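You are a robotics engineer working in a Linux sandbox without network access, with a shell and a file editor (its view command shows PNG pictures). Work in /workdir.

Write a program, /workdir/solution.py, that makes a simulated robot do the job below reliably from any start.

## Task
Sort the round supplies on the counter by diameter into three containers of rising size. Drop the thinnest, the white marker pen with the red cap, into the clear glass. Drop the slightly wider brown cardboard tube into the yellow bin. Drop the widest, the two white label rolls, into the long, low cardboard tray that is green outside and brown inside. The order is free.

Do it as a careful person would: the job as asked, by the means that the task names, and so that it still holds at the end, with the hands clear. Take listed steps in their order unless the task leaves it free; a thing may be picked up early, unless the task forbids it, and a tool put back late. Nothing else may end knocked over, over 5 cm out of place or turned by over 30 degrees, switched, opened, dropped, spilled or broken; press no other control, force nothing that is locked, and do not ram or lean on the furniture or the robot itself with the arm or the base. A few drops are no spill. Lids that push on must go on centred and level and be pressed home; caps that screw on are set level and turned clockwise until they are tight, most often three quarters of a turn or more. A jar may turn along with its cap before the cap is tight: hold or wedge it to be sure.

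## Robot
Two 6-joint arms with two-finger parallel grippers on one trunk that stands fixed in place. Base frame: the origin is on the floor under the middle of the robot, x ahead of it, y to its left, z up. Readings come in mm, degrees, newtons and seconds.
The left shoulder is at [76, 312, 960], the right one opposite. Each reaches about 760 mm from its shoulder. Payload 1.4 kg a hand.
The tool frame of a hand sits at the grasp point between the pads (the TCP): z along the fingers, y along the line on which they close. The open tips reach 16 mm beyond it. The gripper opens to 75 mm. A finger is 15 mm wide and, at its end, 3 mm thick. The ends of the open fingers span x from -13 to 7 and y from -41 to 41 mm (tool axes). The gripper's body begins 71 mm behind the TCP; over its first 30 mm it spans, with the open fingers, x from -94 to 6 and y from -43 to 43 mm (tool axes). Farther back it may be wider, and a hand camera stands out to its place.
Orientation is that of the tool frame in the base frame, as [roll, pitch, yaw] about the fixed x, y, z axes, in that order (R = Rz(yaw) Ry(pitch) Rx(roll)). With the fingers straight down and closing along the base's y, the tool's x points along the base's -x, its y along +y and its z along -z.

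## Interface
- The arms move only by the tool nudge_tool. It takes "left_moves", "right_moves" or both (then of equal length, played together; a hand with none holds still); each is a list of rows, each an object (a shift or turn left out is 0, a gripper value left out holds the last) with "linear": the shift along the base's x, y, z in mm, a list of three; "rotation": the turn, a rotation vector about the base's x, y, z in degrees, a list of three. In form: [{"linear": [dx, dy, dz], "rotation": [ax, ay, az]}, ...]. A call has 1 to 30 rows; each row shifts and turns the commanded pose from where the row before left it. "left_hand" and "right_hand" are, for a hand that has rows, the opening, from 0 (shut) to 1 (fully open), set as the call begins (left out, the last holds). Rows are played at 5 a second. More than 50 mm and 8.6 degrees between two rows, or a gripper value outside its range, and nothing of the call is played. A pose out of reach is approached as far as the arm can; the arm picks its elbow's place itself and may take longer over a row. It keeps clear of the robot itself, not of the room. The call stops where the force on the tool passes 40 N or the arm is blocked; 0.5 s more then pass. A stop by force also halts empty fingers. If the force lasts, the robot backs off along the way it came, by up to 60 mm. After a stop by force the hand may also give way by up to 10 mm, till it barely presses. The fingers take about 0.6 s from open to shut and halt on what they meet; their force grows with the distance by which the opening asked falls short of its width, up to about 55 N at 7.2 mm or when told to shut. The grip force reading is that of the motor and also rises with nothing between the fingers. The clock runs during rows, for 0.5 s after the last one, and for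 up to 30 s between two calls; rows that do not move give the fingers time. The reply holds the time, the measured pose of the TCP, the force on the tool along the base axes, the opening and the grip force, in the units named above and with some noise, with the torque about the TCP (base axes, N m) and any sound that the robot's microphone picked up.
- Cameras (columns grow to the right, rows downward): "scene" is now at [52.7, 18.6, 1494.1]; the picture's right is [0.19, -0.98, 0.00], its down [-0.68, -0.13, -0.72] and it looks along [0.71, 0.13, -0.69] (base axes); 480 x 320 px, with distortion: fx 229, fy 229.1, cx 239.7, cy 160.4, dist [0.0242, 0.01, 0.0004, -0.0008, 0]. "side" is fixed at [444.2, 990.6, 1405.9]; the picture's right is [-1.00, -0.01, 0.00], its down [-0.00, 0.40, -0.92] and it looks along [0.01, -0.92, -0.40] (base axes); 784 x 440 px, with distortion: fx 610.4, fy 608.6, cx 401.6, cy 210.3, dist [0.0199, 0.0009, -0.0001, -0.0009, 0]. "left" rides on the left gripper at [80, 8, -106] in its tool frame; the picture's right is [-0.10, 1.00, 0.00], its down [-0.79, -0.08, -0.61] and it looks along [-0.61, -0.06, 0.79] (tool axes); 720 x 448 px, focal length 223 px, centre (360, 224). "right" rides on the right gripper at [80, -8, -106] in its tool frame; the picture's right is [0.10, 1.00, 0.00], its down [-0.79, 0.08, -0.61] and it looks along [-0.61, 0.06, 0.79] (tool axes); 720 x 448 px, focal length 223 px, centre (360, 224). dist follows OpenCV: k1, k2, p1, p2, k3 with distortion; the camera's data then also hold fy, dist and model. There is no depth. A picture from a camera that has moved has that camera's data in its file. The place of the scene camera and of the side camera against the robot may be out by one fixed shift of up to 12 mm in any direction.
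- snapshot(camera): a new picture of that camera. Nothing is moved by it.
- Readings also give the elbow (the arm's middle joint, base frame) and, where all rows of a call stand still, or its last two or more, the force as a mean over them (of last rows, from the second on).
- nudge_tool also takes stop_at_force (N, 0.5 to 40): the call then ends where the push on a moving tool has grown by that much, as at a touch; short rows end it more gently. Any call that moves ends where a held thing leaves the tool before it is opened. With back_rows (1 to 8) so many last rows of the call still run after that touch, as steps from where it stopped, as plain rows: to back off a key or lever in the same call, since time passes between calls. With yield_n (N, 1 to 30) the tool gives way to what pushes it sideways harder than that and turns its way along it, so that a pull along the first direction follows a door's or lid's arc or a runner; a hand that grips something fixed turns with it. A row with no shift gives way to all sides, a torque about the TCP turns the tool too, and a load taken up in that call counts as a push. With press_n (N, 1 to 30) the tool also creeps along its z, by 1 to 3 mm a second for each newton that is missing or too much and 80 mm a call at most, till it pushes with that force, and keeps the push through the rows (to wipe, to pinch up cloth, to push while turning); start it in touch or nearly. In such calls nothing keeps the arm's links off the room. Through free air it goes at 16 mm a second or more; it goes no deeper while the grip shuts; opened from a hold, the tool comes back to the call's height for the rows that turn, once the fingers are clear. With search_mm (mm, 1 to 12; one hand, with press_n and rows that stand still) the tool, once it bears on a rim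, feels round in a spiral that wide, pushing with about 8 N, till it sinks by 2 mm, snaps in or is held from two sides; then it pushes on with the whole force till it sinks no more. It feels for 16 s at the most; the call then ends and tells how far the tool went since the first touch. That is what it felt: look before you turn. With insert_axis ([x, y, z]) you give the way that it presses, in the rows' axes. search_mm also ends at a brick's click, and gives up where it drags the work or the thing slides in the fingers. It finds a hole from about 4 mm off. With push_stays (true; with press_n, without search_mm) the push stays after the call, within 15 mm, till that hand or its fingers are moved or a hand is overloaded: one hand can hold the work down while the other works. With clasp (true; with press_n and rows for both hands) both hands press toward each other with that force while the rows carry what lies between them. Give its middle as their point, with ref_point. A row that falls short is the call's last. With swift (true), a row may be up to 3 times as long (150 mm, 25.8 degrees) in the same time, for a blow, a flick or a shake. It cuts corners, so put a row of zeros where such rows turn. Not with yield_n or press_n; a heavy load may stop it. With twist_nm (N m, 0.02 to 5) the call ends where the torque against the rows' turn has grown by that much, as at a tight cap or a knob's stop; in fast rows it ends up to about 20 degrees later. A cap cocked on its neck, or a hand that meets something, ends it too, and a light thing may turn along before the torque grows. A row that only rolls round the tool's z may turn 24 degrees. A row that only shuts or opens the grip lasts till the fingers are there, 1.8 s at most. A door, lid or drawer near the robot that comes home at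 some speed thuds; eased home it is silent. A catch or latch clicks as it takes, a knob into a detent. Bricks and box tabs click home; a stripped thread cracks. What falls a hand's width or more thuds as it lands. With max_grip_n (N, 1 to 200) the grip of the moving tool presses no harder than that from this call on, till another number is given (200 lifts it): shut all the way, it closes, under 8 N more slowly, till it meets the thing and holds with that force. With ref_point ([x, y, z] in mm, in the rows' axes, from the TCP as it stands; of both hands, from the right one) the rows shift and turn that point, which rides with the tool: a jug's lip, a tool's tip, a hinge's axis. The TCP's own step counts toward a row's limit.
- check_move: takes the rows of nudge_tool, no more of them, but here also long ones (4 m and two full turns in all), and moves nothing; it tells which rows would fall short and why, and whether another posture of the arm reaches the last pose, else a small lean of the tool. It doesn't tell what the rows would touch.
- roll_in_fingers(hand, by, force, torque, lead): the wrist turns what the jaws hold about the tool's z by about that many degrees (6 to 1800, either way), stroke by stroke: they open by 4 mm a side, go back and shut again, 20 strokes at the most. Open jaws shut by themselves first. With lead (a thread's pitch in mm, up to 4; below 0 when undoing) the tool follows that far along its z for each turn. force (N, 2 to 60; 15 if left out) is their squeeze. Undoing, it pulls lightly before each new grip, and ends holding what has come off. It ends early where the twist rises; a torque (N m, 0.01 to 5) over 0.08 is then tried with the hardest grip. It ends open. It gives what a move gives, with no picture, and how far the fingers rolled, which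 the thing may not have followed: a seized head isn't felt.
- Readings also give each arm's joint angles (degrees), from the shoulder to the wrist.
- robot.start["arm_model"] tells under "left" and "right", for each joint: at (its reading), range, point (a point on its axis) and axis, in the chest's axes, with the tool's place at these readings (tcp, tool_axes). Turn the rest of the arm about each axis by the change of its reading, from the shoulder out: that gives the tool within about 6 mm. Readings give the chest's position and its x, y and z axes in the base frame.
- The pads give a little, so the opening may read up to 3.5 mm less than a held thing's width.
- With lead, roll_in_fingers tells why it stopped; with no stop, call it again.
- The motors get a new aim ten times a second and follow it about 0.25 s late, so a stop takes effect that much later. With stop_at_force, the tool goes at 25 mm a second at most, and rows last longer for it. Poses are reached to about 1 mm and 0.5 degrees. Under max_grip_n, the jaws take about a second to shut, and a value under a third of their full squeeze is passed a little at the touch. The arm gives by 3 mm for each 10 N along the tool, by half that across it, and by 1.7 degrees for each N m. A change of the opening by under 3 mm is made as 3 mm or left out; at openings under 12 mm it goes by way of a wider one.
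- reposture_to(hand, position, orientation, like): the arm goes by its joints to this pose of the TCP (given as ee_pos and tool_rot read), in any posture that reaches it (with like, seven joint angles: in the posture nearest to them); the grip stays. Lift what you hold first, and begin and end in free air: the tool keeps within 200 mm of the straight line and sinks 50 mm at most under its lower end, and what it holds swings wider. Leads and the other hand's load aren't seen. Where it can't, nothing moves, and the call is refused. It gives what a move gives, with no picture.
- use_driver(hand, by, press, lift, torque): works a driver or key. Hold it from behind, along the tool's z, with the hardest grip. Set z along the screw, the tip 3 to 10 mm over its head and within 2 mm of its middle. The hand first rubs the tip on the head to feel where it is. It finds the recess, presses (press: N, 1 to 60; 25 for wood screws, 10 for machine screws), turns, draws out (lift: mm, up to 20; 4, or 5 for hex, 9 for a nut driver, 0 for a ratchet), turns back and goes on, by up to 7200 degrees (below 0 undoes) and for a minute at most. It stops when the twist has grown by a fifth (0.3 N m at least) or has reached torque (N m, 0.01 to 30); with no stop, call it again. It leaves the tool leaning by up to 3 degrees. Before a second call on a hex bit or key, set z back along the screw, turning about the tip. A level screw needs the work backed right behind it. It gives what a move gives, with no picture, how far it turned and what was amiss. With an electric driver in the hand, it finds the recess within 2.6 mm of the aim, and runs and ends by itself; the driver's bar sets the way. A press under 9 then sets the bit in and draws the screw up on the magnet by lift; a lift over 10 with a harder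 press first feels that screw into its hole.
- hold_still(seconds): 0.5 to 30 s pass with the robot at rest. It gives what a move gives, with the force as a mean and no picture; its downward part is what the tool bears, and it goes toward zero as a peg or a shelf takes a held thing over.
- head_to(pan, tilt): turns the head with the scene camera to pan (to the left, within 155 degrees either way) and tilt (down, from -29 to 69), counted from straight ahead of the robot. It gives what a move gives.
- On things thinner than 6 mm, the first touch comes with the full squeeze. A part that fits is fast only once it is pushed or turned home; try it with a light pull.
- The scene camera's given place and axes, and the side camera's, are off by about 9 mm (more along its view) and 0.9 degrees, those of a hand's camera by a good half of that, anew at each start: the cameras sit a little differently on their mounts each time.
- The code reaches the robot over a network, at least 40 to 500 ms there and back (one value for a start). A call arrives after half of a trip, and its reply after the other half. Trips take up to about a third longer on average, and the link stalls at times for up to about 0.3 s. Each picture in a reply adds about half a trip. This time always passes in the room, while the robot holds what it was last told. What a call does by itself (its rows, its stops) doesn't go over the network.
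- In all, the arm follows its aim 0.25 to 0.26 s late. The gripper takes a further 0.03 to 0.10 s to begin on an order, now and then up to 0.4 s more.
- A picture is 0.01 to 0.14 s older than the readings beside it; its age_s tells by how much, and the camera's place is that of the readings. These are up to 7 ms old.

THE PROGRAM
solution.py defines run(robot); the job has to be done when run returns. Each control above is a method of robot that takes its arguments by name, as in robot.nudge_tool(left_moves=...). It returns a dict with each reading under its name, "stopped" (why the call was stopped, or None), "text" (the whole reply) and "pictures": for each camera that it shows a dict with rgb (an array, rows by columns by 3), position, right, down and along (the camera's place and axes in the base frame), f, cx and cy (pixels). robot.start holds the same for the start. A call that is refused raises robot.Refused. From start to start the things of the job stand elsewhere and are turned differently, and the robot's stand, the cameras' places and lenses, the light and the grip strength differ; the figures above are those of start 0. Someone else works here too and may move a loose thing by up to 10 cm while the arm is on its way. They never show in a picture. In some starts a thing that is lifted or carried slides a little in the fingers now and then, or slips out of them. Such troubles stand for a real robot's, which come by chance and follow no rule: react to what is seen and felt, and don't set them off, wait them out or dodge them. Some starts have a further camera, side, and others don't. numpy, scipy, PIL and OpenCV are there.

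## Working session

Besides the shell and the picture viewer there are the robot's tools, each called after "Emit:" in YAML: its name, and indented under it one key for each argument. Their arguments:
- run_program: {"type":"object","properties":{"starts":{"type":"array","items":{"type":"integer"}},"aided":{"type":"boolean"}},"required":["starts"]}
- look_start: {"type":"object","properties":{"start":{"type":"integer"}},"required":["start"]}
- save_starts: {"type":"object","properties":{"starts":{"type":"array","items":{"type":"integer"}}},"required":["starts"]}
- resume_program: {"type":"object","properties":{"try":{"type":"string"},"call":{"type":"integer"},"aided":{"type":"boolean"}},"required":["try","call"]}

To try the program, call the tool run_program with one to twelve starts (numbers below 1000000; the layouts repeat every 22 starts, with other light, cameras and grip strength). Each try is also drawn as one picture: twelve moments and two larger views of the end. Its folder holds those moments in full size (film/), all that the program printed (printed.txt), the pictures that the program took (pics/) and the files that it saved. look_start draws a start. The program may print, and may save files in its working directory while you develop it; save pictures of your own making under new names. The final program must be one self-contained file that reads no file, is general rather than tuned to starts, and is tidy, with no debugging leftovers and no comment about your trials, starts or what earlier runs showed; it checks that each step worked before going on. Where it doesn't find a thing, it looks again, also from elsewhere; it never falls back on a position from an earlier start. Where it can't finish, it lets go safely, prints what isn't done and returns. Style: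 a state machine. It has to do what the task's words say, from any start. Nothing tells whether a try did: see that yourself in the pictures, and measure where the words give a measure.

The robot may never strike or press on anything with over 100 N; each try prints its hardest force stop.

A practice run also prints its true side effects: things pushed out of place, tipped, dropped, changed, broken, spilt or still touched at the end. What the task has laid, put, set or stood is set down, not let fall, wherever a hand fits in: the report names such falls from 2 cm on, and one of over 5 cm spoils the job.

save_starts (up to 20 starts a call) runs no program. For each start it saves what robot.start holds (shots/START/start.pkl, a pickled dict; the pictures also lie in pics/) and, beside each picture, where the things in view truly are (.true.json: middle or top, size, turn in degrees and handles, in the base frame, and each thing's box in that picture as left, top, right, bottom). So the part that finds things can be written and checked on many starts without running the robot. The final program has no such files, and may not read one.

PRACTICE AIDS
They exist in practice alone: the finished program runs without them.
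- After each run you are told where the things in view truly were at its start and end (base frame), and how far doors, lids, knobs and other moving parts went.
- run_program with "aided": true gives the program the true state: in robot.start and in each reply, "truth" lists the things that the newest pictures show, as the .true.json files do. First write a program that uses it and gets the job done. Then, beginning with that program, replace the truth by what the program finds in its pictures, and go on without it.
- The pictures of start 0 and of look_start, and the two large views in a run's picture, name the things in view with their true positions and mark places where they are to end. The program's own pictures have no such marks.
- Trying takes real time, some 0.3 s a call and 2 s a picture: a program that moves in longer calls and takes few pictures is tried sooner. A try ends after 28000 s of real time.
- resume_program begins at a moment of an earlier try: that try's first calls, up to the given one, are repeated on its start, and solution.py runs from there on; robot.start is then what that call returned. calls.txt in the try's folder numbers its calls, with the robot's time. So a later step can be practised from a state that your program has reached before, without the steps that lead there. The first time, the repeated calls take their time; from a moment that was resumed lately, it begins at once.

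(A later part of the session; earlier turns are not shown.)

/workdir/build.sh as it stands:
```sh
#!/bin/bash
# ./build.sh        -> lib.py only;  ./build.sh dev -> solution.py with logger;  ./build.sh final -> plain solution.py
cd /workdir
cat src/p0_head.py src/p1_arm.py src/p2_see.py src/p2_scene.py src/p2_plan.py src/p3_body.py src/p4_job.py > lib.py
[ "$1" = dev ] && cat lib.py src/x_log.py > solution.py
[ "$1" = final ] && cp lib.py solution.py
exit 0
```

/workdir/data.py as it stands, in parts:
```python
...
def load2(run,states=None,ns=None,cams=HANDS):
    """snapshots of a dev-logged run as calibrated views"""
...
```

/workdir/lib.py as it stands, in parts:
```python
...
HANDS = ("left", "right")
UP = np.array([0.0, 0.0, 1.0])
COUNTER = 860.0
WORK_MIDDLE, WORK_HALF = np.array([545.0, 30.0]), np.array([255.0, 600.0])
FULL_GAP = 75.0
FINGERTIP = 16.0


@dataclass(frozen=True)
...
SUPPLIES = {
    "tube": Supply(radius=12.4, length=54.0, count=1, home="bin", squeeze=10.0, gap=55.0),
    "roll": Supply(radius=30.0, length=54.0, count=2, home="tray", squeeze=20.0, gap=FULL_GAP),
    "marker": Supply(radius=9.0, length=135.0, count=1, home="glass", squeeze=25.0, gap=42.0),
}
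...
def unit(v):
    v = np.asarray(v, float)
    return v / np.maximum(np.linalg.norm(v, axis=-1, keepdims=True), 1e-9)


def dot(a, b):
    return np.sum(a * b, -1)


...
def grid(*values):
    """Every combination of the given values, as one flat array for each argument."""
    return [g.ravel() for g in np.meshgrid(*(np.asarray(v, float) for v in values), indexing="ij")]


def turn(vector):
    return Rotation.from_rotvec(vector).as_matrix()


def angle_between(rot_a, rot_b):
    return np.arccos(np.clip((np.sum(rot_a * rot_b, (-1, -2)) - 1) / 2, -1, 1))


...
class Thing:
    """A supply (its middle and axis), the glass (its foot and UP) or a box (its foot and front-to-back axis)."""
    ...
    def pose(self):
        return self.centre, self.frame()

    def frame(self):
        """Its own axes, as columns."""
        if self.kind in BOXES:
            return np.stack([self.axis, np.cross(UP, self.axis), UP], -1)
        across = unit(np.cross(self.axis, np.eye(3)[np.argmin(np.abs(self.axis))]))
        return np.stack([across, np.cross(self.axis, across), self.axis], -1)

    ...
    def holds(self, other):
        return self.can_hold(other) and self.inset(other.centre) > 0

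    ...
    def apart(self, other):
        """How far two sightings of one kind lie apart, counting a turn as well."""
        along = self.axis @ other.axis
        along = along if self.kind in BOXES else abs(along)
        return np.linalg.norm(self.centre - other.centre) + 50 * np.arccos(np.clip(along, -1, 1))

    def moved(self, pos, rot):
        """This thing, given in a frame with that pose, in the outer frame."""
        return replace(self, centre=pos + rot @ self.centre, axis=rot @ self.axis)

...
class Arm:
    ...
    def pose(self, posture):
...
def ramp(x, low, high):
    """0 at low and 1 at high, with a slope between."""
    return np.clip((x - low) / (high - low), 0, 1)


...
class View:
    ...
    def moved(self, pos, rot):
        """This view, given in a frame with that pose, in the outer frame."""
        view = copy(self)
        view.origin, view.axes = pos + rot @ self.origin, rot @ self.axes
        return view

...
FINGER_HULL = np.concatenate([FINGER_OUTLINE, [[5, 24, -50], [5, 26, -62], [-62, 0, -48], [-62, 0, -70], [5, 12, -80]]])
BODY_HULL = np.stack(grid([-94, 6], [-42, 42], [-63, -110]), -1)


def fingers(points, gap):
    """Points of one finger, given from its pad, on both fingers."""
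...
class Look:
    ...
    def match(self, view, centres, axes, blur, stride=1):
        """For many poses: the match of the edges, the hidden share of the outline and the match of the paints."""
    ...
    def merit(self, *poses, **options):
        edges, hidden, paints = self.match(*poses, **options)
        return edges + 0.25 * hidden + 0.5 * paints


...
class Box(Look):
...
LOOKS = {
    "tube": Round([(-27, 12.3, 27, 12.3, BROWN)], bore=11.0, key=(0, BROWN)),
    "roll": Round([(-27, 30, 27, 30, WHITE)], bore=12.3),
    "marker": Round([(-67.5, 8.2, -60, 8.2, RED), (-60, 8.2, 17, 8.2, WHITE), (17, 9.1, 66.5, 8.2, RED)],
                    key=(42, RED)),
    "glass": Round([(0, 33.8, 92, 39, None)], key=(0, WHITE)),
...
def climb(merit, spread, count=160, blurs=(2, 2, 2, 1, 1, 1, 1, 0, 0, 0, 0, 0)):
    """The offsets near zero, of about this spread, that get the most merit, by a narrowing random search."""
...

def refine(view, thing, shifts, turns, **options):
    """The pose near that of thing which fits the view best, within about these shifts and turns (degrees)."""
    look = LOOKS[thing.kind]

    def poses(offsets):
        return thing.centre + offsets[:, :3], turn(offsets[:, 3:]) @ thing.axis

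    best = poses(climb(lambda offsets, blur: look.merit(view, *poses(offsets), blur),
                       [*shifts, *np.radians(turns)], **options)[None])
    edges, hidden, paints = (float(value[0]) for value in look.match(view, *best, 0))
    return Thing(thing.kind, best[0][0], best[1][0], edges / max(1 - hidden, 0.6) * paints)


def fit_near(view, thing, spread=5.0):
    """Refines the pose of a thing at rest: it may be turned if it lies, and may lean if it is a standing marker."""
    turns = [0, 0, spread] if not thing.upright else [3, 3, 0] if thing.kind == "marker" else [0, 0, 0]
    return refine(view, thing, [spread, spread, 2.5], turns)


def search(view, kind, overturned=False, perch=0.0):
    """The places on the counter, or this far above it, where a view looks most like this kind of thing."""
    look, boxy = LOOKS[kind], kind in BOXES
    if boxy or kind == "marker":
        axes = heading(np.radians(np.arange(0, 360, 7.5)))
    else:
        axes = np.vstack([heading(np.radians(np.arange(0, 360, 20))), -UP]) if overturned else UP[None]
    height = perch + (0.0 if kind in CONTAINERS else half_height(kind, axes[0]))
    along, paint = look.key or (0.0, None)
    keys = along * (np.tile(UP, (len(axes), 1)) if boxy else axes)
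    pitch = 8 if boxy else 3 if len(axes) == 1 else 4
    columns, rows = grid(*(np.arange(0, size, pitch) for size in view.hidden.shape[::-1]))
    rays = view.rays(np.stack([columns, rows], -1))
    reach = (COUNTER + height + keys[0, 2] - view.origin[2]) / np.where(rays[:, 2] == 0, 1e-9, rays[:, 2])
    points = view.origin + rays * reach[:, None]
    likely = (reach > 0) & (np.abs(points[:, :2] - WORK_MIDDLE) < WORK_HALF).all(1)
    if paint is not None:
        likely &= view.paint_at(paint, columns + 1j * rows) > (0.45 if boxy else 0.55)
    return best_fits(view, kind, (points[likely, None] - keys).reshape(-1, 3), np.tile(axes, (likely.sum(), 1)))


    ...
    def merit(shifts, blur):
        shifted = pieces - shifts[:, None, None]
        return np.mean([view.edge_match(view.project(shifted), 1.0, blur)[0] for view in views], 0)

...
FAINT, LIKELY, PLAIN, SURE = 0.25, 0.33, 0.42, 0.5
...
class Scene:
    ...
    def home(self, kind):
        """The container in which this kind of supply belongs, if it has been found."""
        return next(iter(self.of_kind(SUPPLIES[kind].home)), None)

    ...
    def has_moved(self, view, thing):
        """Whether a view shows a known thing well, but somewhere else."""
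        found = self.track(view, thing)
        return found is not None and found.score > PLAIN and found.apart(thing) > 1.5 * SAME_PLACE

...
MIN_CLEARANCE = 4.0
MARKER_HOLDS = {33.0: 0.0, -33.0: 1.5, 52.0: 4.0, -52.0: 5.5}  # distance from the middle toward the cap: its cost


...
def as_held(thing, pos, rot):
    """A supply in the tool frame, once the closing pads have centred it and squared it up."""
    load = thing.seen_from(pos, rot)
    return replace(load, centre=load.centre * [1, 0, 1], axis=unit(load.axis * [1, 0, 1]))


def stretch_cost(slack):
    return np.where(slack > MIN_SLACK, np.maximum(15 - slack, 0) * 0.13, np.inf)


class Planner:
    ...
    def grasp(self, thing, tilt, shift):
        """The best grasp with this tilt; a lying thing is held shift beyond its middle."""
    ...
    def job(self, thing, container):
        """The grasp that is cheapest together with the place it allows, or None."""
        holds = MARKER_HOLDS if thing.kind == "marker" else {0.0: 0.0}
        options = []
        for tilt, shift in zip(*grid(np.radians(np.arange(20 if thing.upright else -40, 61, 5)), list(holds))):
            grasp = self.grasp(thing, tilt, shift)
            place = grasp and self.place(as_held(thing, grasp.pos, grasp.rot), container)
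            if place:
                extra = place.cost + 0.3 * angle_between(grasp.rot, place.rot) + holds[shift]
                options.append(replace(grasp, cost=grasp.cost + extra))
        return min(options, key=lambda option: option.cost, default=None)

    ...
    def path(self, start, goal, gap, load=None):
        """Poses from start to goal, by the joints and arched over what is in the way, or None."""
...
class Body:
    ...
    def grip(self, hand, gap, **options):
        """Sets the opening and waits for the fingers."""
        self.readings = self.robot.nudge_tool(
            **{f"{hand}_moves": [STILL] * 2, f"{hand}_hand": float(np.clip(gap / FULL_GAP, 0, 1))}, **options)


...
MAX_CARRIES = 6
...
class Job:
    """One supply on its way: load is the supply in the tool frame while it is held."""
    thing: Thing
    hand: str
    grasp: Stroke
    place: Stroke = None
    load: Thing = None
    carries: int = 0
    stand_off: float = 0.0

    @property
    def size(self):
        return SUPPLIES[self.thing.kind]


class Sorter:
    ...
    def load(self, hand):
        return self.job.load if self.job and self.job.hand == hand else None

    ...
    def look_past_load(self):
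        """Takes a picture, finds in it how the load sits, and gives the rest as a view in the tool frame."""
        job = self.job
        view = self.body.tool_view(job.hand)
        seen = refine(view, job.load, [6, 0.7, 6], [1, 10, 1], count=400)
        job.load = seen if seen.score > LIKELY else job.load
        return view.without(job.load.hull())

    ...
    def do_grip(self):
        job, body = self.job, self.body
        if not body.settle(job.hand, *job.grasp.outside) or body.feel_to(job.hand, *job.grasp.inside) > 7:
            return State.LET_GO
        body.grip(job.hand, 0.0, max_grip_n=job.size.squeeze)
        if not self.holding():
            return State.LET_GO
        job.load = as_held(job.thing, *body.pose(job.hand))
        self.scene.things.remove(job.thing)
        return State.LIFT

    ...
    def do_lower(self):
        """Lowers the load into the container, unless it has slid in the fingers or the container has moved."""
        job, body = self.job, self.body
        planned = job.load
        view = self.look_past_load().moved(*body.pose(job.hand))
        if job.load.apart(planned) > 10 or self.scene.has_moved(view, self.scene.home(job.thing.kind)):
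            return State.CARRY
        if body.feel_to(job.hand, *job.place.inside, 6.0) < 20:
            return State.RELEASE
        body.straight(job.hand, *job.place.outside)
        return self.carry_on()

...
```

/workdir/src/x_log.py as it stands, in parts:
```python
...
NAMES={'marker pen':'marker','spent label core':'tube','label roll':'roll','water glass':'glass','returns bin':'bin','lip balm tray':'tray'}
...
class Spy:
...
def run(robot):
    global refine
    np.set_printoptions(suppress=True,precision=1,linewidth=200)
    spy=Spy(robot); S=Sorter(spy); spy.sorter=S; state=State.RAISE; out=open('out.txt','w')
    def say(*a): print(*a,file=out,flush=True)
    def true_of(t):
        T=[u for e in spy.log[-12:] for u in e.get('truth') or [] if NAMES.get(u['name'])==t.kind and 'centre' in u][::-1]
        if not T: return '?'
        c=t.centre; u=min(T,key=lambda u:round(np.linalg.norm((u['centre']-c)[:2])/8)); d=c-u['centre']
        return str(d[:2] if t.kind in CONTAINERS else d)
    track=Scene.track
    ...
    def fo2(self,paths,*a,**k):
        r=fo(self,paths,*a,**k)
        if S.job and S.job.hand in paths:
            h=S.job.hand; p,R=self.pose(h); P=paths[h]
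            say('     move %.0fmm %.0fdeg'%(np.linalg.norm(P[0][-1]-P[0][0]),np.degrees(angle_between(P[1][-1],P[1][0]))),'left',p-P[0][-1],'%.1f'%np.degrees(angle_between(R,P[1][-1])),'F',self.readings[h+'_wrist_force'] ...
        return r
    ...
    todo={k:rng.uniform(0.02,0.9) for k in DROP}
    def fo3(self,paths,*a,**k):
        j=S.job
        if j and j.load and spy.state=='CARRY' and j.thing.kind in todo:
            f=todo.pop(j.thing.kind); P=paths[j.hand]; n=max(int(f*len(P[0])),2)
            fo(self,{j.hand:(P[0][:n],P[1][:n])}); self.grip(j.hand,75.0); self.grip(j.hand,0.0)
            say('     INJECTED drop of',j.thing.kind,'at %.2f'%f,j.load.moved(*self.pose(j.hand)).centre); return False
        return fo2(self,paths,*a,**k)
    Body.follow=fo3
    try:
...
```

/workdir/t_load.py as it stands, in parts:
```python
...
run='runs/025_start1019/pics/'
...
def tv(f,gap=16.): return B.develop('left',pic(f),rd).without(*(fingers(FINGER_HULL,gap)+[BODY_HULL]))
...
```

```bash
cd /workdir && cp -r src src_v1 && python3 - <<'E'
import re
def sub(f,a,b):
    s=open(f).read(); assert s.count(a)==1,(f,a,s.count(a)); open(f,'w').write(s.replace(a,b))
sub('src/p0_head.py','''UP = np.array([0.0, 0.0, 1.0])
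''','''UP = np.array([0.0, 0.0, 1.0])
ACROSS = np.array([0.0, 1.0, 0.0])
''')
sub('src/p0_head.py','''FINGERTIP = 16.0
''','''FINGERTIP = 16.0
PAD_MIDDLE = np.array([0.0, 0.0, 9.0])
''')
sub('src/p2_see.py','''def refine(view, thing, shifts, turns, **options):
    """The pose near that of thing which fits the view best, within about these shifts and turns (degrees)."""
    look = LOOKS[thing.kind]

    def poses(offsets):
        return thing.centre + offsets[:, :3], turn(offsets[:, 3:]) @ thing.axis

    best = poses(climb(lambda offsets, blur: look.merit(view, *poses(offsets), blur),
                       [*shifts, *np.radians(turns)], **options)[None])
    edges, hidden, paints = (float(value[0]) for value in look.match(view, *best, 0))
    return Thing(thing.kind, best[0][0], best[1][0], edges / max(1 - hidden, 0.6) * paints)


def fit_near(view, thing, spread=5.0):
    """Refines the pose of a thing at rest: it may be turned if it lies, and may lean if it is a standing marker."""
    turns = [0, 0, spread] if not thing.upright else [3, 3, 0] if thing.kind == "marker" else [0, 0, 0]
    return refine(view, thing, [spread, spread, 2.5], turns)
''','''def rated(view, kind, centres, axes):
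    """A thing in the first of these poses, scored by how well the view shows it there."""
    edges, hidden, paints = (float(value[0]) for value in LOOKS[kind].match(view, centres, axes, 0))
    return Thing(kind, centres[0], axes[0], edges / max(1 - hidden, 0.6) * paints)


def fit_near(view, thing, spread=5.0):
    """Refines the pose of a thing at rest: it may be turned if it lies, and may lean if it is a standing marker."""
    turns = [0, 0, spread] if not thing.upright else [3, 3, 0] if thing.kind == "marker" else [0, 0, 0]

    def poses(offsets):
        return thing.centre + offsets[:, :3], turn(offsets[:, 3:]) @ thing.axis

    best = climb(lambda offsets, blur: LOOKS[thing.kind].merit(view, *poses(offsets), blur),
                 [spread, spread, 2.5, *np.radians(turns)])
    return rated(view, thing.kind, *poses(best[None]))


def fit_held(view, load, pinch):
    """How a held supply sits, from a view in the tool frame: it may swing about the pinch and slide through it."""
    level, along = unit(load.axis * [1, 0, 1]), load.axis @ (load.centre - pinch)

    def poses(offsets, start):
        swing, skew, slide, depth, side = offsets.T[..., None]
        axes = unit(turn((start + swing) * ACROSS) @ level + skew * ACROSS)
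        return pinch + axes * (along + slide) + np.cross(axes, ACROSS) * depth + side * ACROSS, axes

    def off_pinch(offsets):
        return 0.003 * dot(offsets[:, 3:], offsets[:, 3:])

    def fit(start):
        best = climb(lambda offsets, blur: LOOKS[load.kind].merit(view, *poses(offsets, start), blur)
                     - off_pinch(offsets), [0.1, 0.04, 9, 3, 1.2], count=300)[None]
        thing = rated(view, load.kind, *poses(best, start))
        return thing, thing.score - off_pinch(best)[0] - (0.08 if start else 0.0)

    return max(map(fit, np.radians(np.arange(-60, 61, 15))), key=lambda pair: pair[1])[0]
''')
sub('src/p2_plan.py','''MARKER_HOLDS = {33.0: 0.0, -33.0: 1.5, 52.0: 4.0, -52.0: 5.5}  # distance from the middle toward the cap: its cost
''','''MARKER_HOLDS = {33.0: 0.0, -33.0: 1.5, 52.0: 4.0, -52.0: 5.5}  # distance beyond the middle: its cost
LINE_OF_SIGHT = unit([-80, 0, 115])  # from a hand's camera to its pads, in the tool frame
''')
sub('src/p2_plan.py','''def stretch_cost(slack):''','''def end_on_cost(load):
    """A cost for holding the marker so nearly end-on to the camera that its swing is hard to tell."""
    aside = np.degrees(np.arccos(min(abs(load.axis @ LINE_OF_SIGHT), 1.0)))
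    return 0.2 * max(35 - aside, 0) if load.kind == "marker" else 0.0


def stretch_cost(slack):''')
sub('src/p2_plan.py','''            place = grasp and self.place(as_held(thing, grasp.pos, grasp.rot), container)
            if place:
                extra = place.cost + 0.3 * angle_between(grasp.rot, place.rot) + holds[shift]
''','''            load = grasp and as_held(thing, grasp.pos, grasp.rot)
            place = load and self.place(load, container)
            if place:
                extra = place.cost + 0.3 * angle_between(grasp.rot, place.rot) + holds[shift] + end_on_cost(load)
''')
sub('src/p4_job.py','''    """One supply on its way: load is the supply in the tool frame while it is held."""''','''    """One supply on its way. While it is held, load is the supply and pinch its held point, in the tool frame."""''')
sub('src/p4_job.py','''    load: Thing = None
''','''    load: Thing = None
    pinch: np.ndarray = None
''')
sub('src/p4_job.py','''        seen = refine(view, job.load, [6, 0.7, 6], [1, 10, 1], count=400)
        job.load = seen if seen.score > LIKELY else job.load
''','''        seen = fit_held(view, job.load, job.pinch)
        job.load = seen if seen.score > LIKELY else replace(job.load, score=0.0)
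''')
sub('src/p4_job.py','''        job.load = as_held(job.thing, *body.pose(job.hand))
''','''        job.load = as_held(job.thing, *body.pose(job.hand))
        job.pinch = job.load.centre + job.load.axis * (job.load.axis @ (PAD_MIDDLE - job.load.centre))
''')
sub('src/p4_job.py','''        """Lowers the load into the container, unless it has slid in the fingers or the container has moved."""''','''        """Lowers the load into the container, unless it has slid or doesn't show, or the container has moved."""''')
sub('src/p4_job.py','''        if job.load.apart(planned) > 10 or self.scene.has_moved(view, self.scene.home(job.thing.kind)):
''','''        unseen = job.load.score < PLAIN and job.carries < MAX_CARRIES // 2
        if unseen or job.load.apart(planned) > 10 or self.scene.has_moved(view, self.scene.home(job.thing.kind)):
''')
E
grep -n "refine(" src/p*.py; ./build.sh; awk 'length>120' lib.py
cat > t_hand7.py <<'E'
from data import *
import sys
from multiprocessing import Pool
np.set_printoptions(suppress=True,precision=1,linewidth=200)
def ang(t): return np.degrees(np.arctan2(t.axis[0],t.axis[2]))
def desc(t): return '%.2f c=%s ang %.0f y %.2f'%(t.score,t.centre,ang(t),t.axis[1])
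def one(run):
    out=[]; prev=None
    for l in load2(run,states=['CARRY','ALIGN','LOWER']):
        ld=l['load']
        if not ld: continue
        if ld.axis[1]==0: pinch=ld.centre+ld.axis*(ld.axis@(PAD_MIDDLE-ld.centre)); prev=ld
        t=fit_held(l['tview'],prev,pinch)
        T=[u for u in l['truth'] or [] if NAMES.get(u['name'])==ld.kind and 'centre' in u]
        e=min((np.linalg.norm(t.moved(*l['tool']).centre-u['centre']) for u in T),default=np.nan)
        out.append(dict(id=(run[5:],l['n'],l['state']),kind=ld.kind,t=t,d=t.apart(prev),e=e,prev=prev)); prev=t if t.score>LIKELY else prev
    return out
if __name__=='__main__':
    runs=sorted(os.path.dirname(f) for f in glob.glob('runs/*/log.pkl'))
    with Pool(2) as p: R=sum(p.map(one,runs),[])
    for k in SUPPLIES:
        Q=[r for r in R if r['kind']==k]
        print(k,len(Q),'score',np.percentile([r['t'].score for r in Q],[0,2,10,50])*100,'err',np.nanpercentile([r['e'] for r in Q],[50,90,98,100]),'LOWER d',np.percentile([r['d'] for r in Q if r['id'][2]=='LOWER'],[50,90,98,100]))
        for r in Q:
            if r['e']>9 or r['t'].score<.45 or r['d']>(9 if r['id'][2]=='LOWER' else 18): print('  ',r['id'],'e %.0f d %.0f'%(r['e'],r['d']),desc(r['t']),'| prev',desc(r['prev']))
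E
time OMP_NUM_THREADS=1 python3 t_hand7.py
cat > t_load3.py <<'E'
from t_load import *
def mk(a,s,d): a=np.radians(a); ax=np.array([np.sin(a),0,np.cos(a)]); p=PAD_MIDDLE*d/9; return Thing('marker',p+ax*s,ax),p
for seq,st in((['150','152','155'],mk(105,33,8)),(['150','152','155'],mk(105,52,8)),(['187','188','190','196'],mk(-50,52,9)),(['187','188','190','196'],mk(-35,33,9))):
    ld,p=st
    for f in seq: ld=fit_held(tv(f),ld,p); print(f,desc(ld),'y %.2f'%ld.axis[1])
E
python3 t_load3.py
```

```text
tube 215 score [ 8.8 23.  58.6 74.5] err [ 3.7  5.5 11.2 34.7] LOWER d [ 1.1  4.3 27.9 79.9]
   ('011_start2', 30, 'LOWER') e 3 d 2 0.32 c=[ 4.9 -0.1  6.8] ang -136 y 0.01 | prev 0.69 c=[4.7 0.2 7.6] ang -136 y 0.02
   ('012_start0', 54, 'LOWER') e 5 d 2 0.13 c=[10.9  0.7  7.4] ang -135 y -0.01 | prev 0.79 c=[10.4  0.3  6.8] ang -135 y 0.00
   ('012_start1', 125, 'LOWER') e 35 d 33 0.09 c=[-17.4   1.9 -11.2] ang -122 y 0.02 | prev 0.76 c=[8.8 0.2 6.6] ang -121 y 0.02
   ('012_start4', 121, 'LOWER') e 5 d 4 0.21 c=[7.3 1.5 7.8] ang -132 y -0.02 | prev 0.73 c=[ 9.  -0.   5.7] ang -132 y -0.02
   ('012_start5', 43, 'LOWER') e 19 d 80 0.32 c=[-12.5   1.2  12.8] ang -66 y 0.03 | prev 0.75 c=[5.4 0.5 5.5] ang -135 y 0.01
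   ('012_start6', 31, 'LOWER') e 17 d 25 0.11 c=[-7.5  1.5 -9.5] ang -142 y 0.05 | prev 0.73 c=[2.7 0.5 4.5] ang -135 y 0.01
   ('012_start7', 30, 'LOWER') e 9 d 1 0.71 c=[ 3.6 -0.  -1.1] ang -141 y -0.02 | prev 0.70 c=[ 3.3 -0.3 -1.1] ang -141 y -0.02
   ('012_start7', 35, 'CARRY') e 9 d 1 0.71 c=[ 3.9 -0.  -0.9] ang -141 y -0.01 | prev 0.70 c=[ 3.3 -0.2 -1. ] ang -140 y -0.01
   ('012_start8', 111, 'LOWER') e 5 d 2 0.24 c=[2.4 0.2 3.5] ang -136 y -0.02 | prev 0.72 c=[ 3.7 -0.3  2.4] ang -136 y -0.00
   ('012_start9', 69, 'LOWER') e 4 d 6 0.23 c=[ 1.  -0.5  2.2] ang -140 y 0.00 | prev 0.52 c=[1.9 0.5 2.8] ang -135 y 0.03
   ('013_start20', 26, 'LOWER') e 11 d 0 0.82 c=[ 9.2 -0.1  7.5] ang -134 y 0.01 | prev 0.80 c=[ 9.2 -0.2  7.2] ang -134 y 0.01
   ('020_start64', 24, 'ALIGN') e 11 d 2 0.75 c=[11.2 -0.   5.6] ang -133 y 0.01 | prev 0.75 c=[10.4 -0.5  6.3] ang -133 y 0.02
   ('020_start64', 29, 'LOWER') e 12 d 1 0.78 c=[10.4 -0.3  6. ] ang -133 y 0.02 | prev 0.75 c=[11.2 -0.   5.6] ang -133 y 0.01
roll 268 score [23.7 55.1 65.7 77.9] err [ 3.3  5.3 13.6 38.9] LOWER d [  1.3   6.4  29.5 105.5]
   ('012_start0', 90, 'LOWER') e 19 d 27 0.49 c=[-10.4   0.3  -4.8] ang -118 y 0.01 | prev 0.87 c=[3.9 0.4 4.9] ang -129 y 0.01
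   ('012_start4', 144, 'ALIGN') e 10 d 4 0.83 c=[ 6.8 -0.2  4. ] ang -136 y 0.00 | prev 0.72 c=[ 4.5 -0.4  2.5] ang -137 y -0.01
   ('012_start4', 146, 'LOWER') e 11 d 1 0.85 c=[ 6.8 -0.1  3.8] ang -136 y -0.00 | prev 0.83 c=[ 6.8 -0.2  4. ] ang -136 y 0.00
   ('012_start4', 180, 'LOWER') e 17 d 20 0.58 c=[-6.5 -0.6 -0.9] ang -119 y -0.01 | prev 0.88 c=[1.8 0.6 4. ] ang -131 y 0.00
   ('012_start8', 139, 'LOWER') e 7 d 10 0.50 c=[-1.5  1.2  5.2] ang -137 y 0.01 | prev 0.64 c=[1.4 0.  4. ] ang -145 y -0.00
   ('012_start9', 99, 'LOWER') e 32 d 106 0.24 c=[-22.6  -1.9  23.2] ang -54 y -0.04 | prev 0.77 c=[0.1 0.6 2.7] ang -140 y 0.01
   ('012_start9', 129, 'LOWER') e 39 d 45 0.39 c=[-26.1   0.1 -25. ] ang -133 y -0.00 | prev 0.85 c=[ 3.1 -0.1  1.3] ang -139 y -0.02
   ('013_start16', 52, 'ALIGN') e 12 d 2 0.64 c=[ 2.4 -0.2  7.2] ang -160 y 0.01 | prev 0.62 c=[ 2.8 -0.3  6.8] ang -161 y 0.01
   ('013_start16', 54, 'LOWER') e 15 d 2 0.65 c=[ 2.6 -0.2  6.8] ang -161 y 0.01 | prev 0.64 c=[ 2.4 -0.2  7.2] ang -160 y 0.01
   ('014_start1', 108, 'LOWER') e 4 d 11 0.74 c=[14.8 -0.1 13.5] ang -128 y -0.00 | prev 0.87 c=[ 9.2 -0.3  7.9] ang -132 y 0.00
   ('014_start4', 97, 'LOWER') e 14 d 0 0.88 c=[ 3.3 -0.3  2.4] ang -138 y 0.00 | prev 0.83 c=[ 3.2 -0.6  2.2] ang -138 y -0.00
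   ('014_start4', 124, 'LOWER') e 11 d 6 0.82 c=[6.9 0.  8.5] ang -134 y -0.00 | prev 0.80 c=[ 4.2 -0.5  5.1] ang -137 y -0.00
   ('015_start10', 93, 'ALIGN') e 14 d 1 0.60 c=[ 2.4 -0.2 -7.8] ang -55 y 0.04 | prev 0.59 c=[ 2.3 -0.  -7.1] ang -55 y 0.04
   ('015_start10', 96, 'LOWER') e 12 d 3 0.68 c=[ 1.9 -0.1 -6.1] ang -55 y 0.01 | prev 0.60 c=[ 2.4 -0.2 -7.8] ang -55 y 0.04
   ('015_start10', 129, 'LOWER') e 4 d 9 0.82 c=[ 4.  -0.3  6. ] ang -146 y -0.02 | prev 0.70 c=[ 3.5 -0.3  4.8] ang -137 y -0.01
marker 137 score [42.9 46.8 51.2 65.7] err [ 3.2  5.8 14.4 34.1] LOWER d [1.6 3.3 4.6 4.9]
   ('011_start2', 108, 'ALIGN') e 9 d 2 0.52 c=[-33.6  -0.9  37.3] ang 124 y -0.01 | prev 0.48 c=[-32.8  -1.3  36.4] ang 125 y -0.01
   ('011_start2', 111, 'LOWER') e 10 d 2 0.47 c=[-34.2  -1.3  38.4] ang 125 y -0.01 | prev 0.52 c=[-33.6  -0.9  37.3] ang 124 y -0.01
   ('013_start20', 109, 'LOWER') e 11 d 3 0.52 c=[-31.8  -0.5  34.8] ang 125 y -0.02 | prev 0.60 c=[-33.9  -0.5  34.6] ang 124 y -0.02
   ('014_start0', 169, 'CARRY') e 21 d 27 0.51 c=[-9.8  0.1 18.9] ang 139 y 0.04 | prev 0.00 c=[-25.6   0.   31. ] ang 131 y -0.00
   ('014_start0', 171, 'ALIGN') e 34 d 9 0.53 c=[-5.   1.6 12. ] ang 139 y 0.03 | prev 0.51 c=[-9.8  0.1 18.9] ang 139 y 0.04
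   ('014_start0', 174, 'LOWER') e 34 d 3 0.51 c=[-5.4  0.4 12.9] ang 140 y 0.05 | prev 0.53 c=[-5.   1.6 12. ] ang 139 y 0.03
   ('015_start7', 208, 'ALIGN') e 4 d 2 0.45 c=[-29.5  -0.1  29.8] ang 121 y 0.01 | prev 0.51 c=[-30.8  -0.2  30.2] ang 120 y -0.01
   ('015_start7', 211, 'LOWER') e 3 d 5 0.43 c=[-31.    0.6  31.9] ang 121 y -0.03 | prev 0.45 c=[-29.5  -0.1  29.8] ang 121 y 0.01
   ('020_start64', 102, 'CARRY') e 10 d 2 0.55 c=[-27.8  -1.1  32.3] ang 125 y -0.01 | prev 0.00 c=[-26.7  -0.   31.2] ang 125 y 0.00
   ('020_start64', 107, 'LOWER') e 12 d 3 0.52 c=[-28.5  -1.3  33.4] ang 125 y -0.01 | prev 0.47 c=[-27.8  -1.1  31.8] ang 126 y -0.02
150 0.60 c=[33.2  0.2  0.4] ang 100 y -0.01
152 0.61 c=[38.7 -5.1 30.3] ang 62 y -0.13
155 0.63 c=[38.3 -4.9 30.4] ang 62 y -0.13
150 0.60 c=[33.3  0.2  0.3] ang 100 y -0.01
152 0.62 c=[38.7 -5.  30.3] ang 62 y -0.13
155 0.64 c=[38.3 -4.9 30.4] ang 62 y -0.13
187 0.68 c=[-11.9   0.6  35.8] ang -35 y 0.00
188 0.70 c=[-11.1  -0.3  35.5] ang -35 y -0.01
190 0.77 c=[-12.6  -0.7  37.2] ang -35 y -0.02
196 0.60 c=[-12.    0.1  33.9] ang -35 y -0.01
187 0.70 c=[-10.8  -0.2  35.1] ang -35 y -0.01
188 0.70 c=[-11.1  -0.3  35.5] ang -35 y -0.01
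190 0.77 c=[-12.6  -0.7  37.2] ang -35 y -0.02
196 0.60 c=[-12.    0.1  33.9] ang -35 y -0.01
real	1m35.726s
user	2m58.825s
sys	0m2.451s
```

```bash
cd /workdir
python3 - <<'E'
def sub(f,a,b):
    s=open(f).read(); assert s.count(a)==1,(f,a,s.count(a)); open(f,'w').write(s.replace(a,b))
s=open('src/p2_see.py').read()
a=s.index('def fit_held'); b=s.index('def search(')
s=s[:a]+'''def end_on(kind, axes, within):
    """For a held marker, up to 1 as it points within so many degrees of the hand's camera, which hides its swing."""
    aside = np.degrees(np.arccos(np.minimum(np.abs(axes @ LINE_OF_SIGHT), 1)))
    return (kind == "marker") * ramp(aside, within, 6)


def fit_held(view, load, pinch):
    """How a held supply sits, from a view in the tool frame: it may swing about the pinch and slide through it."""
    level, along = unit(load.axis * [1, 0, 1]), load.axis @ (load.centre - pinch)

    def poses(offsets, start):
        swing, skew, slide, depth, side = offsets.T[..., None]
        axes = unit(turn((start + swing) * ACROSS) @ level + skew * ACROSS)
        return pinch + axes * (along + slide) + np.cross(axes, ACROSS) * depth + side * ACROSS, axes

    def doubt(offsets, start):
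        return 0.003 * dot(offsets[:, 3:], offsets[:, 3:]) + 0.3 * end_on(load.kind, poses(offsets, start)[1], 18)

    def fit(start):
        best = climb(lambda offsets, blur: LOOKS[load.kind].merit(view, *poses(offsets, start), blur)
                     - doubt(offsets, start), [0.1, 0.04, 9, 3, 1.2], count=300)[None]
        thing = rated(view, load.kind, *poses(best, start))
        return thing, thing.score - doubt(best, start)[0] - (0.08 if start else 0.0)

    starts = np.radians(np.arange(-60, 61, 15)) if load.kind == "marker" else [0.0]
    return max(map(fit, starts), key=lambda pair: pair[1])[0]


'''+s[b:]
open('src/p2_see.py','w').write(s)
sub('src/p2_plan.py','''LINE_OF_SIGHT = unit([-80, 0, 115])  # from a hand's camera to its pads, in the tool frame
''','')
sub('src/p2_see.py','''BODY_HULL = np.stack(grid([-94, 6], [-42, 42], [-63, -110]), -1)
''','''BODY_HULL = np.stack(grid([-94, 6], [-42, 42], [-63, -110]), -1)
PAD_MIDDLE = np.array([0.0, 0.0, 9.0])
LINE_OF_SIGHT = unit(PAD_MIDDLE - [80, 0, -106])
''')
sub('src/p0_head.py','''PAD_MIDDLE = np.array([0.0, 0.0, 9.0])
''','')
s=open('src/p2_plan.py').read(); a=s.index('def end_on_cost'); b=s.index('def stretch_cost'); open('src/p2_plan.py','w').write(s[:a]+s[b:])
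sub('src/p2_plan.py','''                extra = place.cost + 0.3 * angle_between(grasp.rot, place.rot) + holds[shift] + end_on_cost(load)
''','''                extra = (place.cost + 0.3 * angle_between(grasp.rot, place.rot) + holds[shift]
                         + 6 * end_on(load.kind, load.axis, 35))
''')
E
./build.sh; awk 'length>120' lib.py; python3 t_load3.py; OMP_NUM_THREADS=1 python3 t_hand7.py | grep -v "^   ('01[12].*LOWER"
```

```text
150 0.60 c=[33.2  0.2  0.4] ang 100 y -0.01
152 0.61 c=[38.7 -5.1 30.3] ang 62 y -0.13
155 0.63 c=[38.3 -4.9 30.4] ang 62 y -0.13
150 0.60 c=[33.3  0.2  0.3] ang 100 y -0.01
152 0.62 c=[38.7 -5.  30.3] ang 62 y -0.13
155 0.64 c=[38.3 -4.9 30.4] ang 62 y -0.13
187 0.28 c=[-30.4   3.4  31.5] ang -52 y 0.06
188 0.29 c=[-30.4   3.4  31.4] ang -52 y 0.06
190 0.43 c=[-41.   -0.2  24.3] ang -65 y 0.01
196 0.31 c=[-41.2  -0.9  29.2] ang -62 y 0.01
187 0.28 c=[-30.3   3.4  31.4] ang -52 y 0.06
188 0.34 c=[-43.6   0.3  25.9] ang -66 y 0.02
190 0.41 c=[-42.   -0.3  25.4] ang -65 y 0.01
196 0.33 c=[-41.3  -1.1  29.7] ang -63 y 0.01
tube 215 score [ 0.6 15.7 56.8 74.4] err [ 3.7  5.8 11.2 34.7] LOWER d [ 1.1  6.1 25.1 33.4]
   ('012_start7', 35, 'CARRY') e 9 d 1 0.71 c=[ 3.9 -0.  -0.9] ang -141 y -0.01 | prev 0.70 c=[ 3.3 -0.2 -1. ] ang -140 y -0.01
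   ('013_start20', 26, 'LOWER') e 11 d 0 0.82 c=[ 9.2 -0.1  7.5] ang -134 y 0.01 | prev 0.80 c=[ 9.2 -0.2  7.2] ang -134 y 0.01
   ('020_start64', 24, 'ALIGN') e 11 d 2 0.75 c=[11.2 -0.   5.6] ang -133 y 0.01 | prev 0.75 c=[10.4 -0.5  6.3] ang -133 y 0.02
   ('020_start64', 29, 'LOWER') e 12 d 1 0.78 c=[10.4 -0.3  6. ] ang -133 y 0.02 | prev 0.75 c=[11.2 -0.   5.6] ang -133 y 0.01
roll 268 score [10.  54.4 65.2 77.7] err [ 3.3  5.3 13.1 38.9] LOWER d [ 1.3  5.8 21.  45.2]
   ('012_start4', 144, 'ALIGN') e 10 d 4 0.83 c=[ 6.8 -0.2  4. ] ang -136 y 0.00 | prev 0.72 c=[ 4.5 -0.4  2.5] ang -137 y -0.01
   ('013_start16', 52, 'ALIGN') e 12 d 2 0.64 c=[ 2.4 -0.2  7.2] ang -160 y 0.01 | prev 0.62 c=[ 2.8 -0.3  6.8] ang -161 y 0.01
   ('013_start16', 54, 'LOWER') e 15 d 2 0.65 c=[ 2.6 -0.2  6.8] ang -161 y 0.01 | prev 0.64 c=[ 2.4 -0.2  7.2] ang -160 y 0.01
   ('014_start1', 108, 'LOWER') e 4 d 11 0.74 c=[14.8 -0.1 13.5] ang -128 y -0.00 | prev 0.87 c=[ 9.2 -0.3  7.9] ang -132 y 0.00
   ('014_start4', 97, 'LOWER') e 14 d 0 0.88 c=[ 3.3 -0.3  2.4] ang -138 y 0.00 | prev 0.83 c=[ 3.2 -0.6  2.2] ang -138 y -0.00
   ('014_start4', 124, 'LOWER') e 11 d 6 0.82 c=[6.9 0.  8.5] ang -134 y -0.00 | prev 0.80 c=[ 4.2 -0.5  5.1] ang -137 y -0.00
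   ('015_start10', 93, 'ALIGN') e 14 d 3 0.60 c=[ 2.4 -0.2 -7.8] ang -55 y 0.04 | prev 0.45 c=[ 1.8 -0.1 -6.9] ang -55 y 0.01
   ('015_start10', 96, 'LOWER') e 12 d 3 0.68 c=[ 1.9 -0.1 -6.1] ang -55 y 0.01 | prev 0.60 c=[ 2.4 -0.2 -7.8] ang -55 y 0.04
marker 137 score [42.8 46.1 51.  65.7] err [ 3.2  5.1 10.1 12.1] LOWER d [1.7 3.3 4.5 4.9]
   ('013_start20', 109, 'LOWER') e 11 d 3 0.52 c=[-31.9  -0.5  34.8] ang 125 y -0.02 | prev 0.60 c=[-33.8  -0.5  34.5] ang 124 y -0.02
   ('014_start0', 169, 'CARRY') e 12 d 15 0.49 c=[-33.5  -0.4  41.8] ang 129 y 0.01 | prev 0.00 c=[-25.6   0.   31. ] ang 131 y -0.00
   ('014_start0', 171, 'ALIGN') e 4 d 4 0.44 c=[-31.4  -0.6  38.6] ang 129 y 0.02 | prev 0.49 c=[-33.5  -0.4  41.8] ang 129 y 0.01
   ('015_start7', 208, 'ALIGN') e 4 d 2 0.45 c=[-29.6  -0.1  29.9] ang 121 y 0.01 | prev 0.52 c=[-30.8  -0.2  30.3] ang 120 y -0.01
   ('015_start7', 211, 'LOWER') e 3 d 4 0.43 c=[-31.    0.6  31.8] ang 121 y -0.03 | prev 0.45 c=[-29.6  -0.1  29.9] ang 121 y 0.01
   ('020_start64', 102, 'CARRY') e 10 d 2 0.55 c=[-27.8  -1.1  32.3] ang 125 y -0.01 | prev 0.00 c=[-26.7  -0.   31.2] ang 125 y 0.00
   ('020_start64', 107, 'LOWER') e 12 d 3 0.52 c=[-28.4  -1.3  33.4] ang 125 y -0.01 | prev 0.47 c=[-27.8  -1.1  31.9] ang 126 y -0.02
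```

```bash
cd /workdir && python3 - <<'E'
def sub(f,a,b):
    s=open(f).read(); assert s.count(a)==1,(f,a,s.count(a)); open(f,'w').write(s.replace(a,b))
sub('src/p2_see.py','np.arange(-60, 61, 15)','np.arange(-90, 91, 15)')
sub('src/p4_job.py','''        unseen = job.load.score < PLAIN and job.carries < MAX_CARRIES // 2
''','''        unseen = job.load.score < LIKELY and job.carries < MAX_CARRIES // 2
''')
sub('src/x_log.py','''    global refine
''','')
sub('src/x_log.py','''        return fo2(self,paths,*a,**k)
''','''        if j and j.load and spy.state=='CARRY' and j.thing.kind=='marker' and loose:
            f=loose.pop(); P=paths[j.hand]; n=max(int(f*len(P[0])),2)
            fo(self,{j.hand:(P[0][:n],P[1][:n])}); self.grip(j.hand,0.0,max_grip_n=LOOSE); self.grip(j.hand,0.0,max_grip_n=25.0)
            say('     INJECTED weak grip at %.2f'%f); return fo2(self,{j.hand:(P[0][n-1:],P[1][n-1:])},*a,**k)
        return fo2(self,paths,*a,**k)
''')
sub('src/x_log.py','''    def fo3(''','''    loose=[rng.uniform(0.05,0.5)] if LOOSE else []
    def fo3(''')
sub('src/x_log.py','DROP=[]','DROP=[]; LOOSE=0')
E
./build.sh; OMP_NUM_THREADS=1 python3 t_hand7.py | grep -A20 "^marker"; ./build.sh dev; cat rep.py
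```

```text
marker 137 score [42.8 46.1 51.  65.7] err [ 3.2  5.1 10.1 12.1] LOWER d [1.7 3.3 4.5 4.9]
   ('011_start2', 111, 'LOWER') e 10 d 2 0.47 c=[-34.2  -1.3  38.4] ang 125 y -0.01 | prev 0.51 c=[-33.1  -1.   36.7] ang 124 y -0.01
   ('013_start20', 109, 'LOWER') e 11 d 3 0.52 c=[-31.9  -0.5  34.8] ang 125 y -0.02 | prev 0.60 c=[-33.8  -0.5  34.5] ang 124 y -0.02
   ('014_start0', 169, 'CARRY') e 12 d 15 0.49 c=[-33.5  -0.4  41.8] ang 129 y 0.01 | prev 0.00 c=[-25.6   0.   31. ] ang 131 y -0.00
   ('014_start0', 171, 'ALIGN') e 4 d 4 0.44 c=[-31.4  -0.6  38.6] ang 129 y 0.02 | prev 0.49 c=[-33.5  -0.4  41.8] ang 129 y 0.01
   ('015_start7', 208, 'ALIGN') e 4 d 2 0.45 c=[-29.6  -0.1  29.9] ang 121 y 0.01 | prev 0.52 c=[-30.8  -0.2  30.3] ang 120 y -0.01
   ('015_start7', 211, 'LOWER') e 3 d 4 0.43 c=[-31.    0.6  31.8] ang 121 y -0.03 | prev 0.45 c=[-29.6  -0.1  29.9] ang 121 y 0.01
   ('020_start64', 102, 'CARRY') e 10 d 2 0.55 c=[-27.8  -1.1  32.3] ang 125 y -0.01 | prev 0.00 c=[-26.7  -0.   31.2] ang 125 y 0.00
   ('020_start64', 107, 'LOWER') e 12 d 3 0.52 c=[-28.4  -1.3  33.4] ang 125 y -0.01 | prev 0.47 c=[-27.8  -1.1  31.9] ang 126 y -0.02
"""short report of dev-logged runs"""
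import sys,glob,pickle,re,numpy as np
from dev import NAMES
def events(log):
    last={}; ev=[]
    for e in log:
        T=[t for t in e.get('truth') or [] if t['name'] in NAMES and 'centre' in t]
        if e['call']!='snapshot': continue
        for t in T:
            k=NAMES[t['name']]; c=np.array(t['centre'])
            if k in('glass','bin','tray'):
                if k in last and np.linalg.norm(c-last[k])>4: ev.append('%s moved %s by call %d %s'%(k,(c-last[k])[:2].astype(int),e['n'],e['state']))
                last[k]=c
    return ev
for run in sorted(sum((glob.glob('runs/'+a+'*') for a in sys.argv[1:]),[])):
    txt=open(run+'/out.txt').read(); st=re.findall(r'^(\d+) ([A-Z_]+)$',txt,re.M)
    seq=' '.join(s for _,s in st)
    seq=seq.replace('RAISE CALIBRATE ','').replace('SURVEY CHOOSE APPROACH AIM GRIP LIFT CARRY ALIGN LOWER RELEASE VERIFY','ok')
    print(run[5:],st[-1][0]+'s',seq,'|',open(run+'/printed.txt').read().strip().replace('\n',' / ')[:400])
    try: print('    ',*events(pickle.load(open(run+'/log.pkl','rb'))['log']),sep=' ',end='')
    except Exception as x: print(x)
    tr={}
    for k,s in re.findall(r"track (\w+) hid \S+ \('([\d.]+)'",txt): tr.setdefault(k,[]).append(float(s))
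    sv={}
    for k,s in re.findall(r"(\w+\*?) (\d\.\d\d) [\[?]",txt): sv.setdefault(k,[]).append(float(s))
    print(' track',' '.join('%s %.2f'%(k,min(v)) for k,v in tr.items()),'| min',' '.join('%s %.2f'%(k,min(v)) for k,v in sv.items() if min(v)<0.55),'| missing',re.findall(r'MISSING (\[.*?\])',txt))
```

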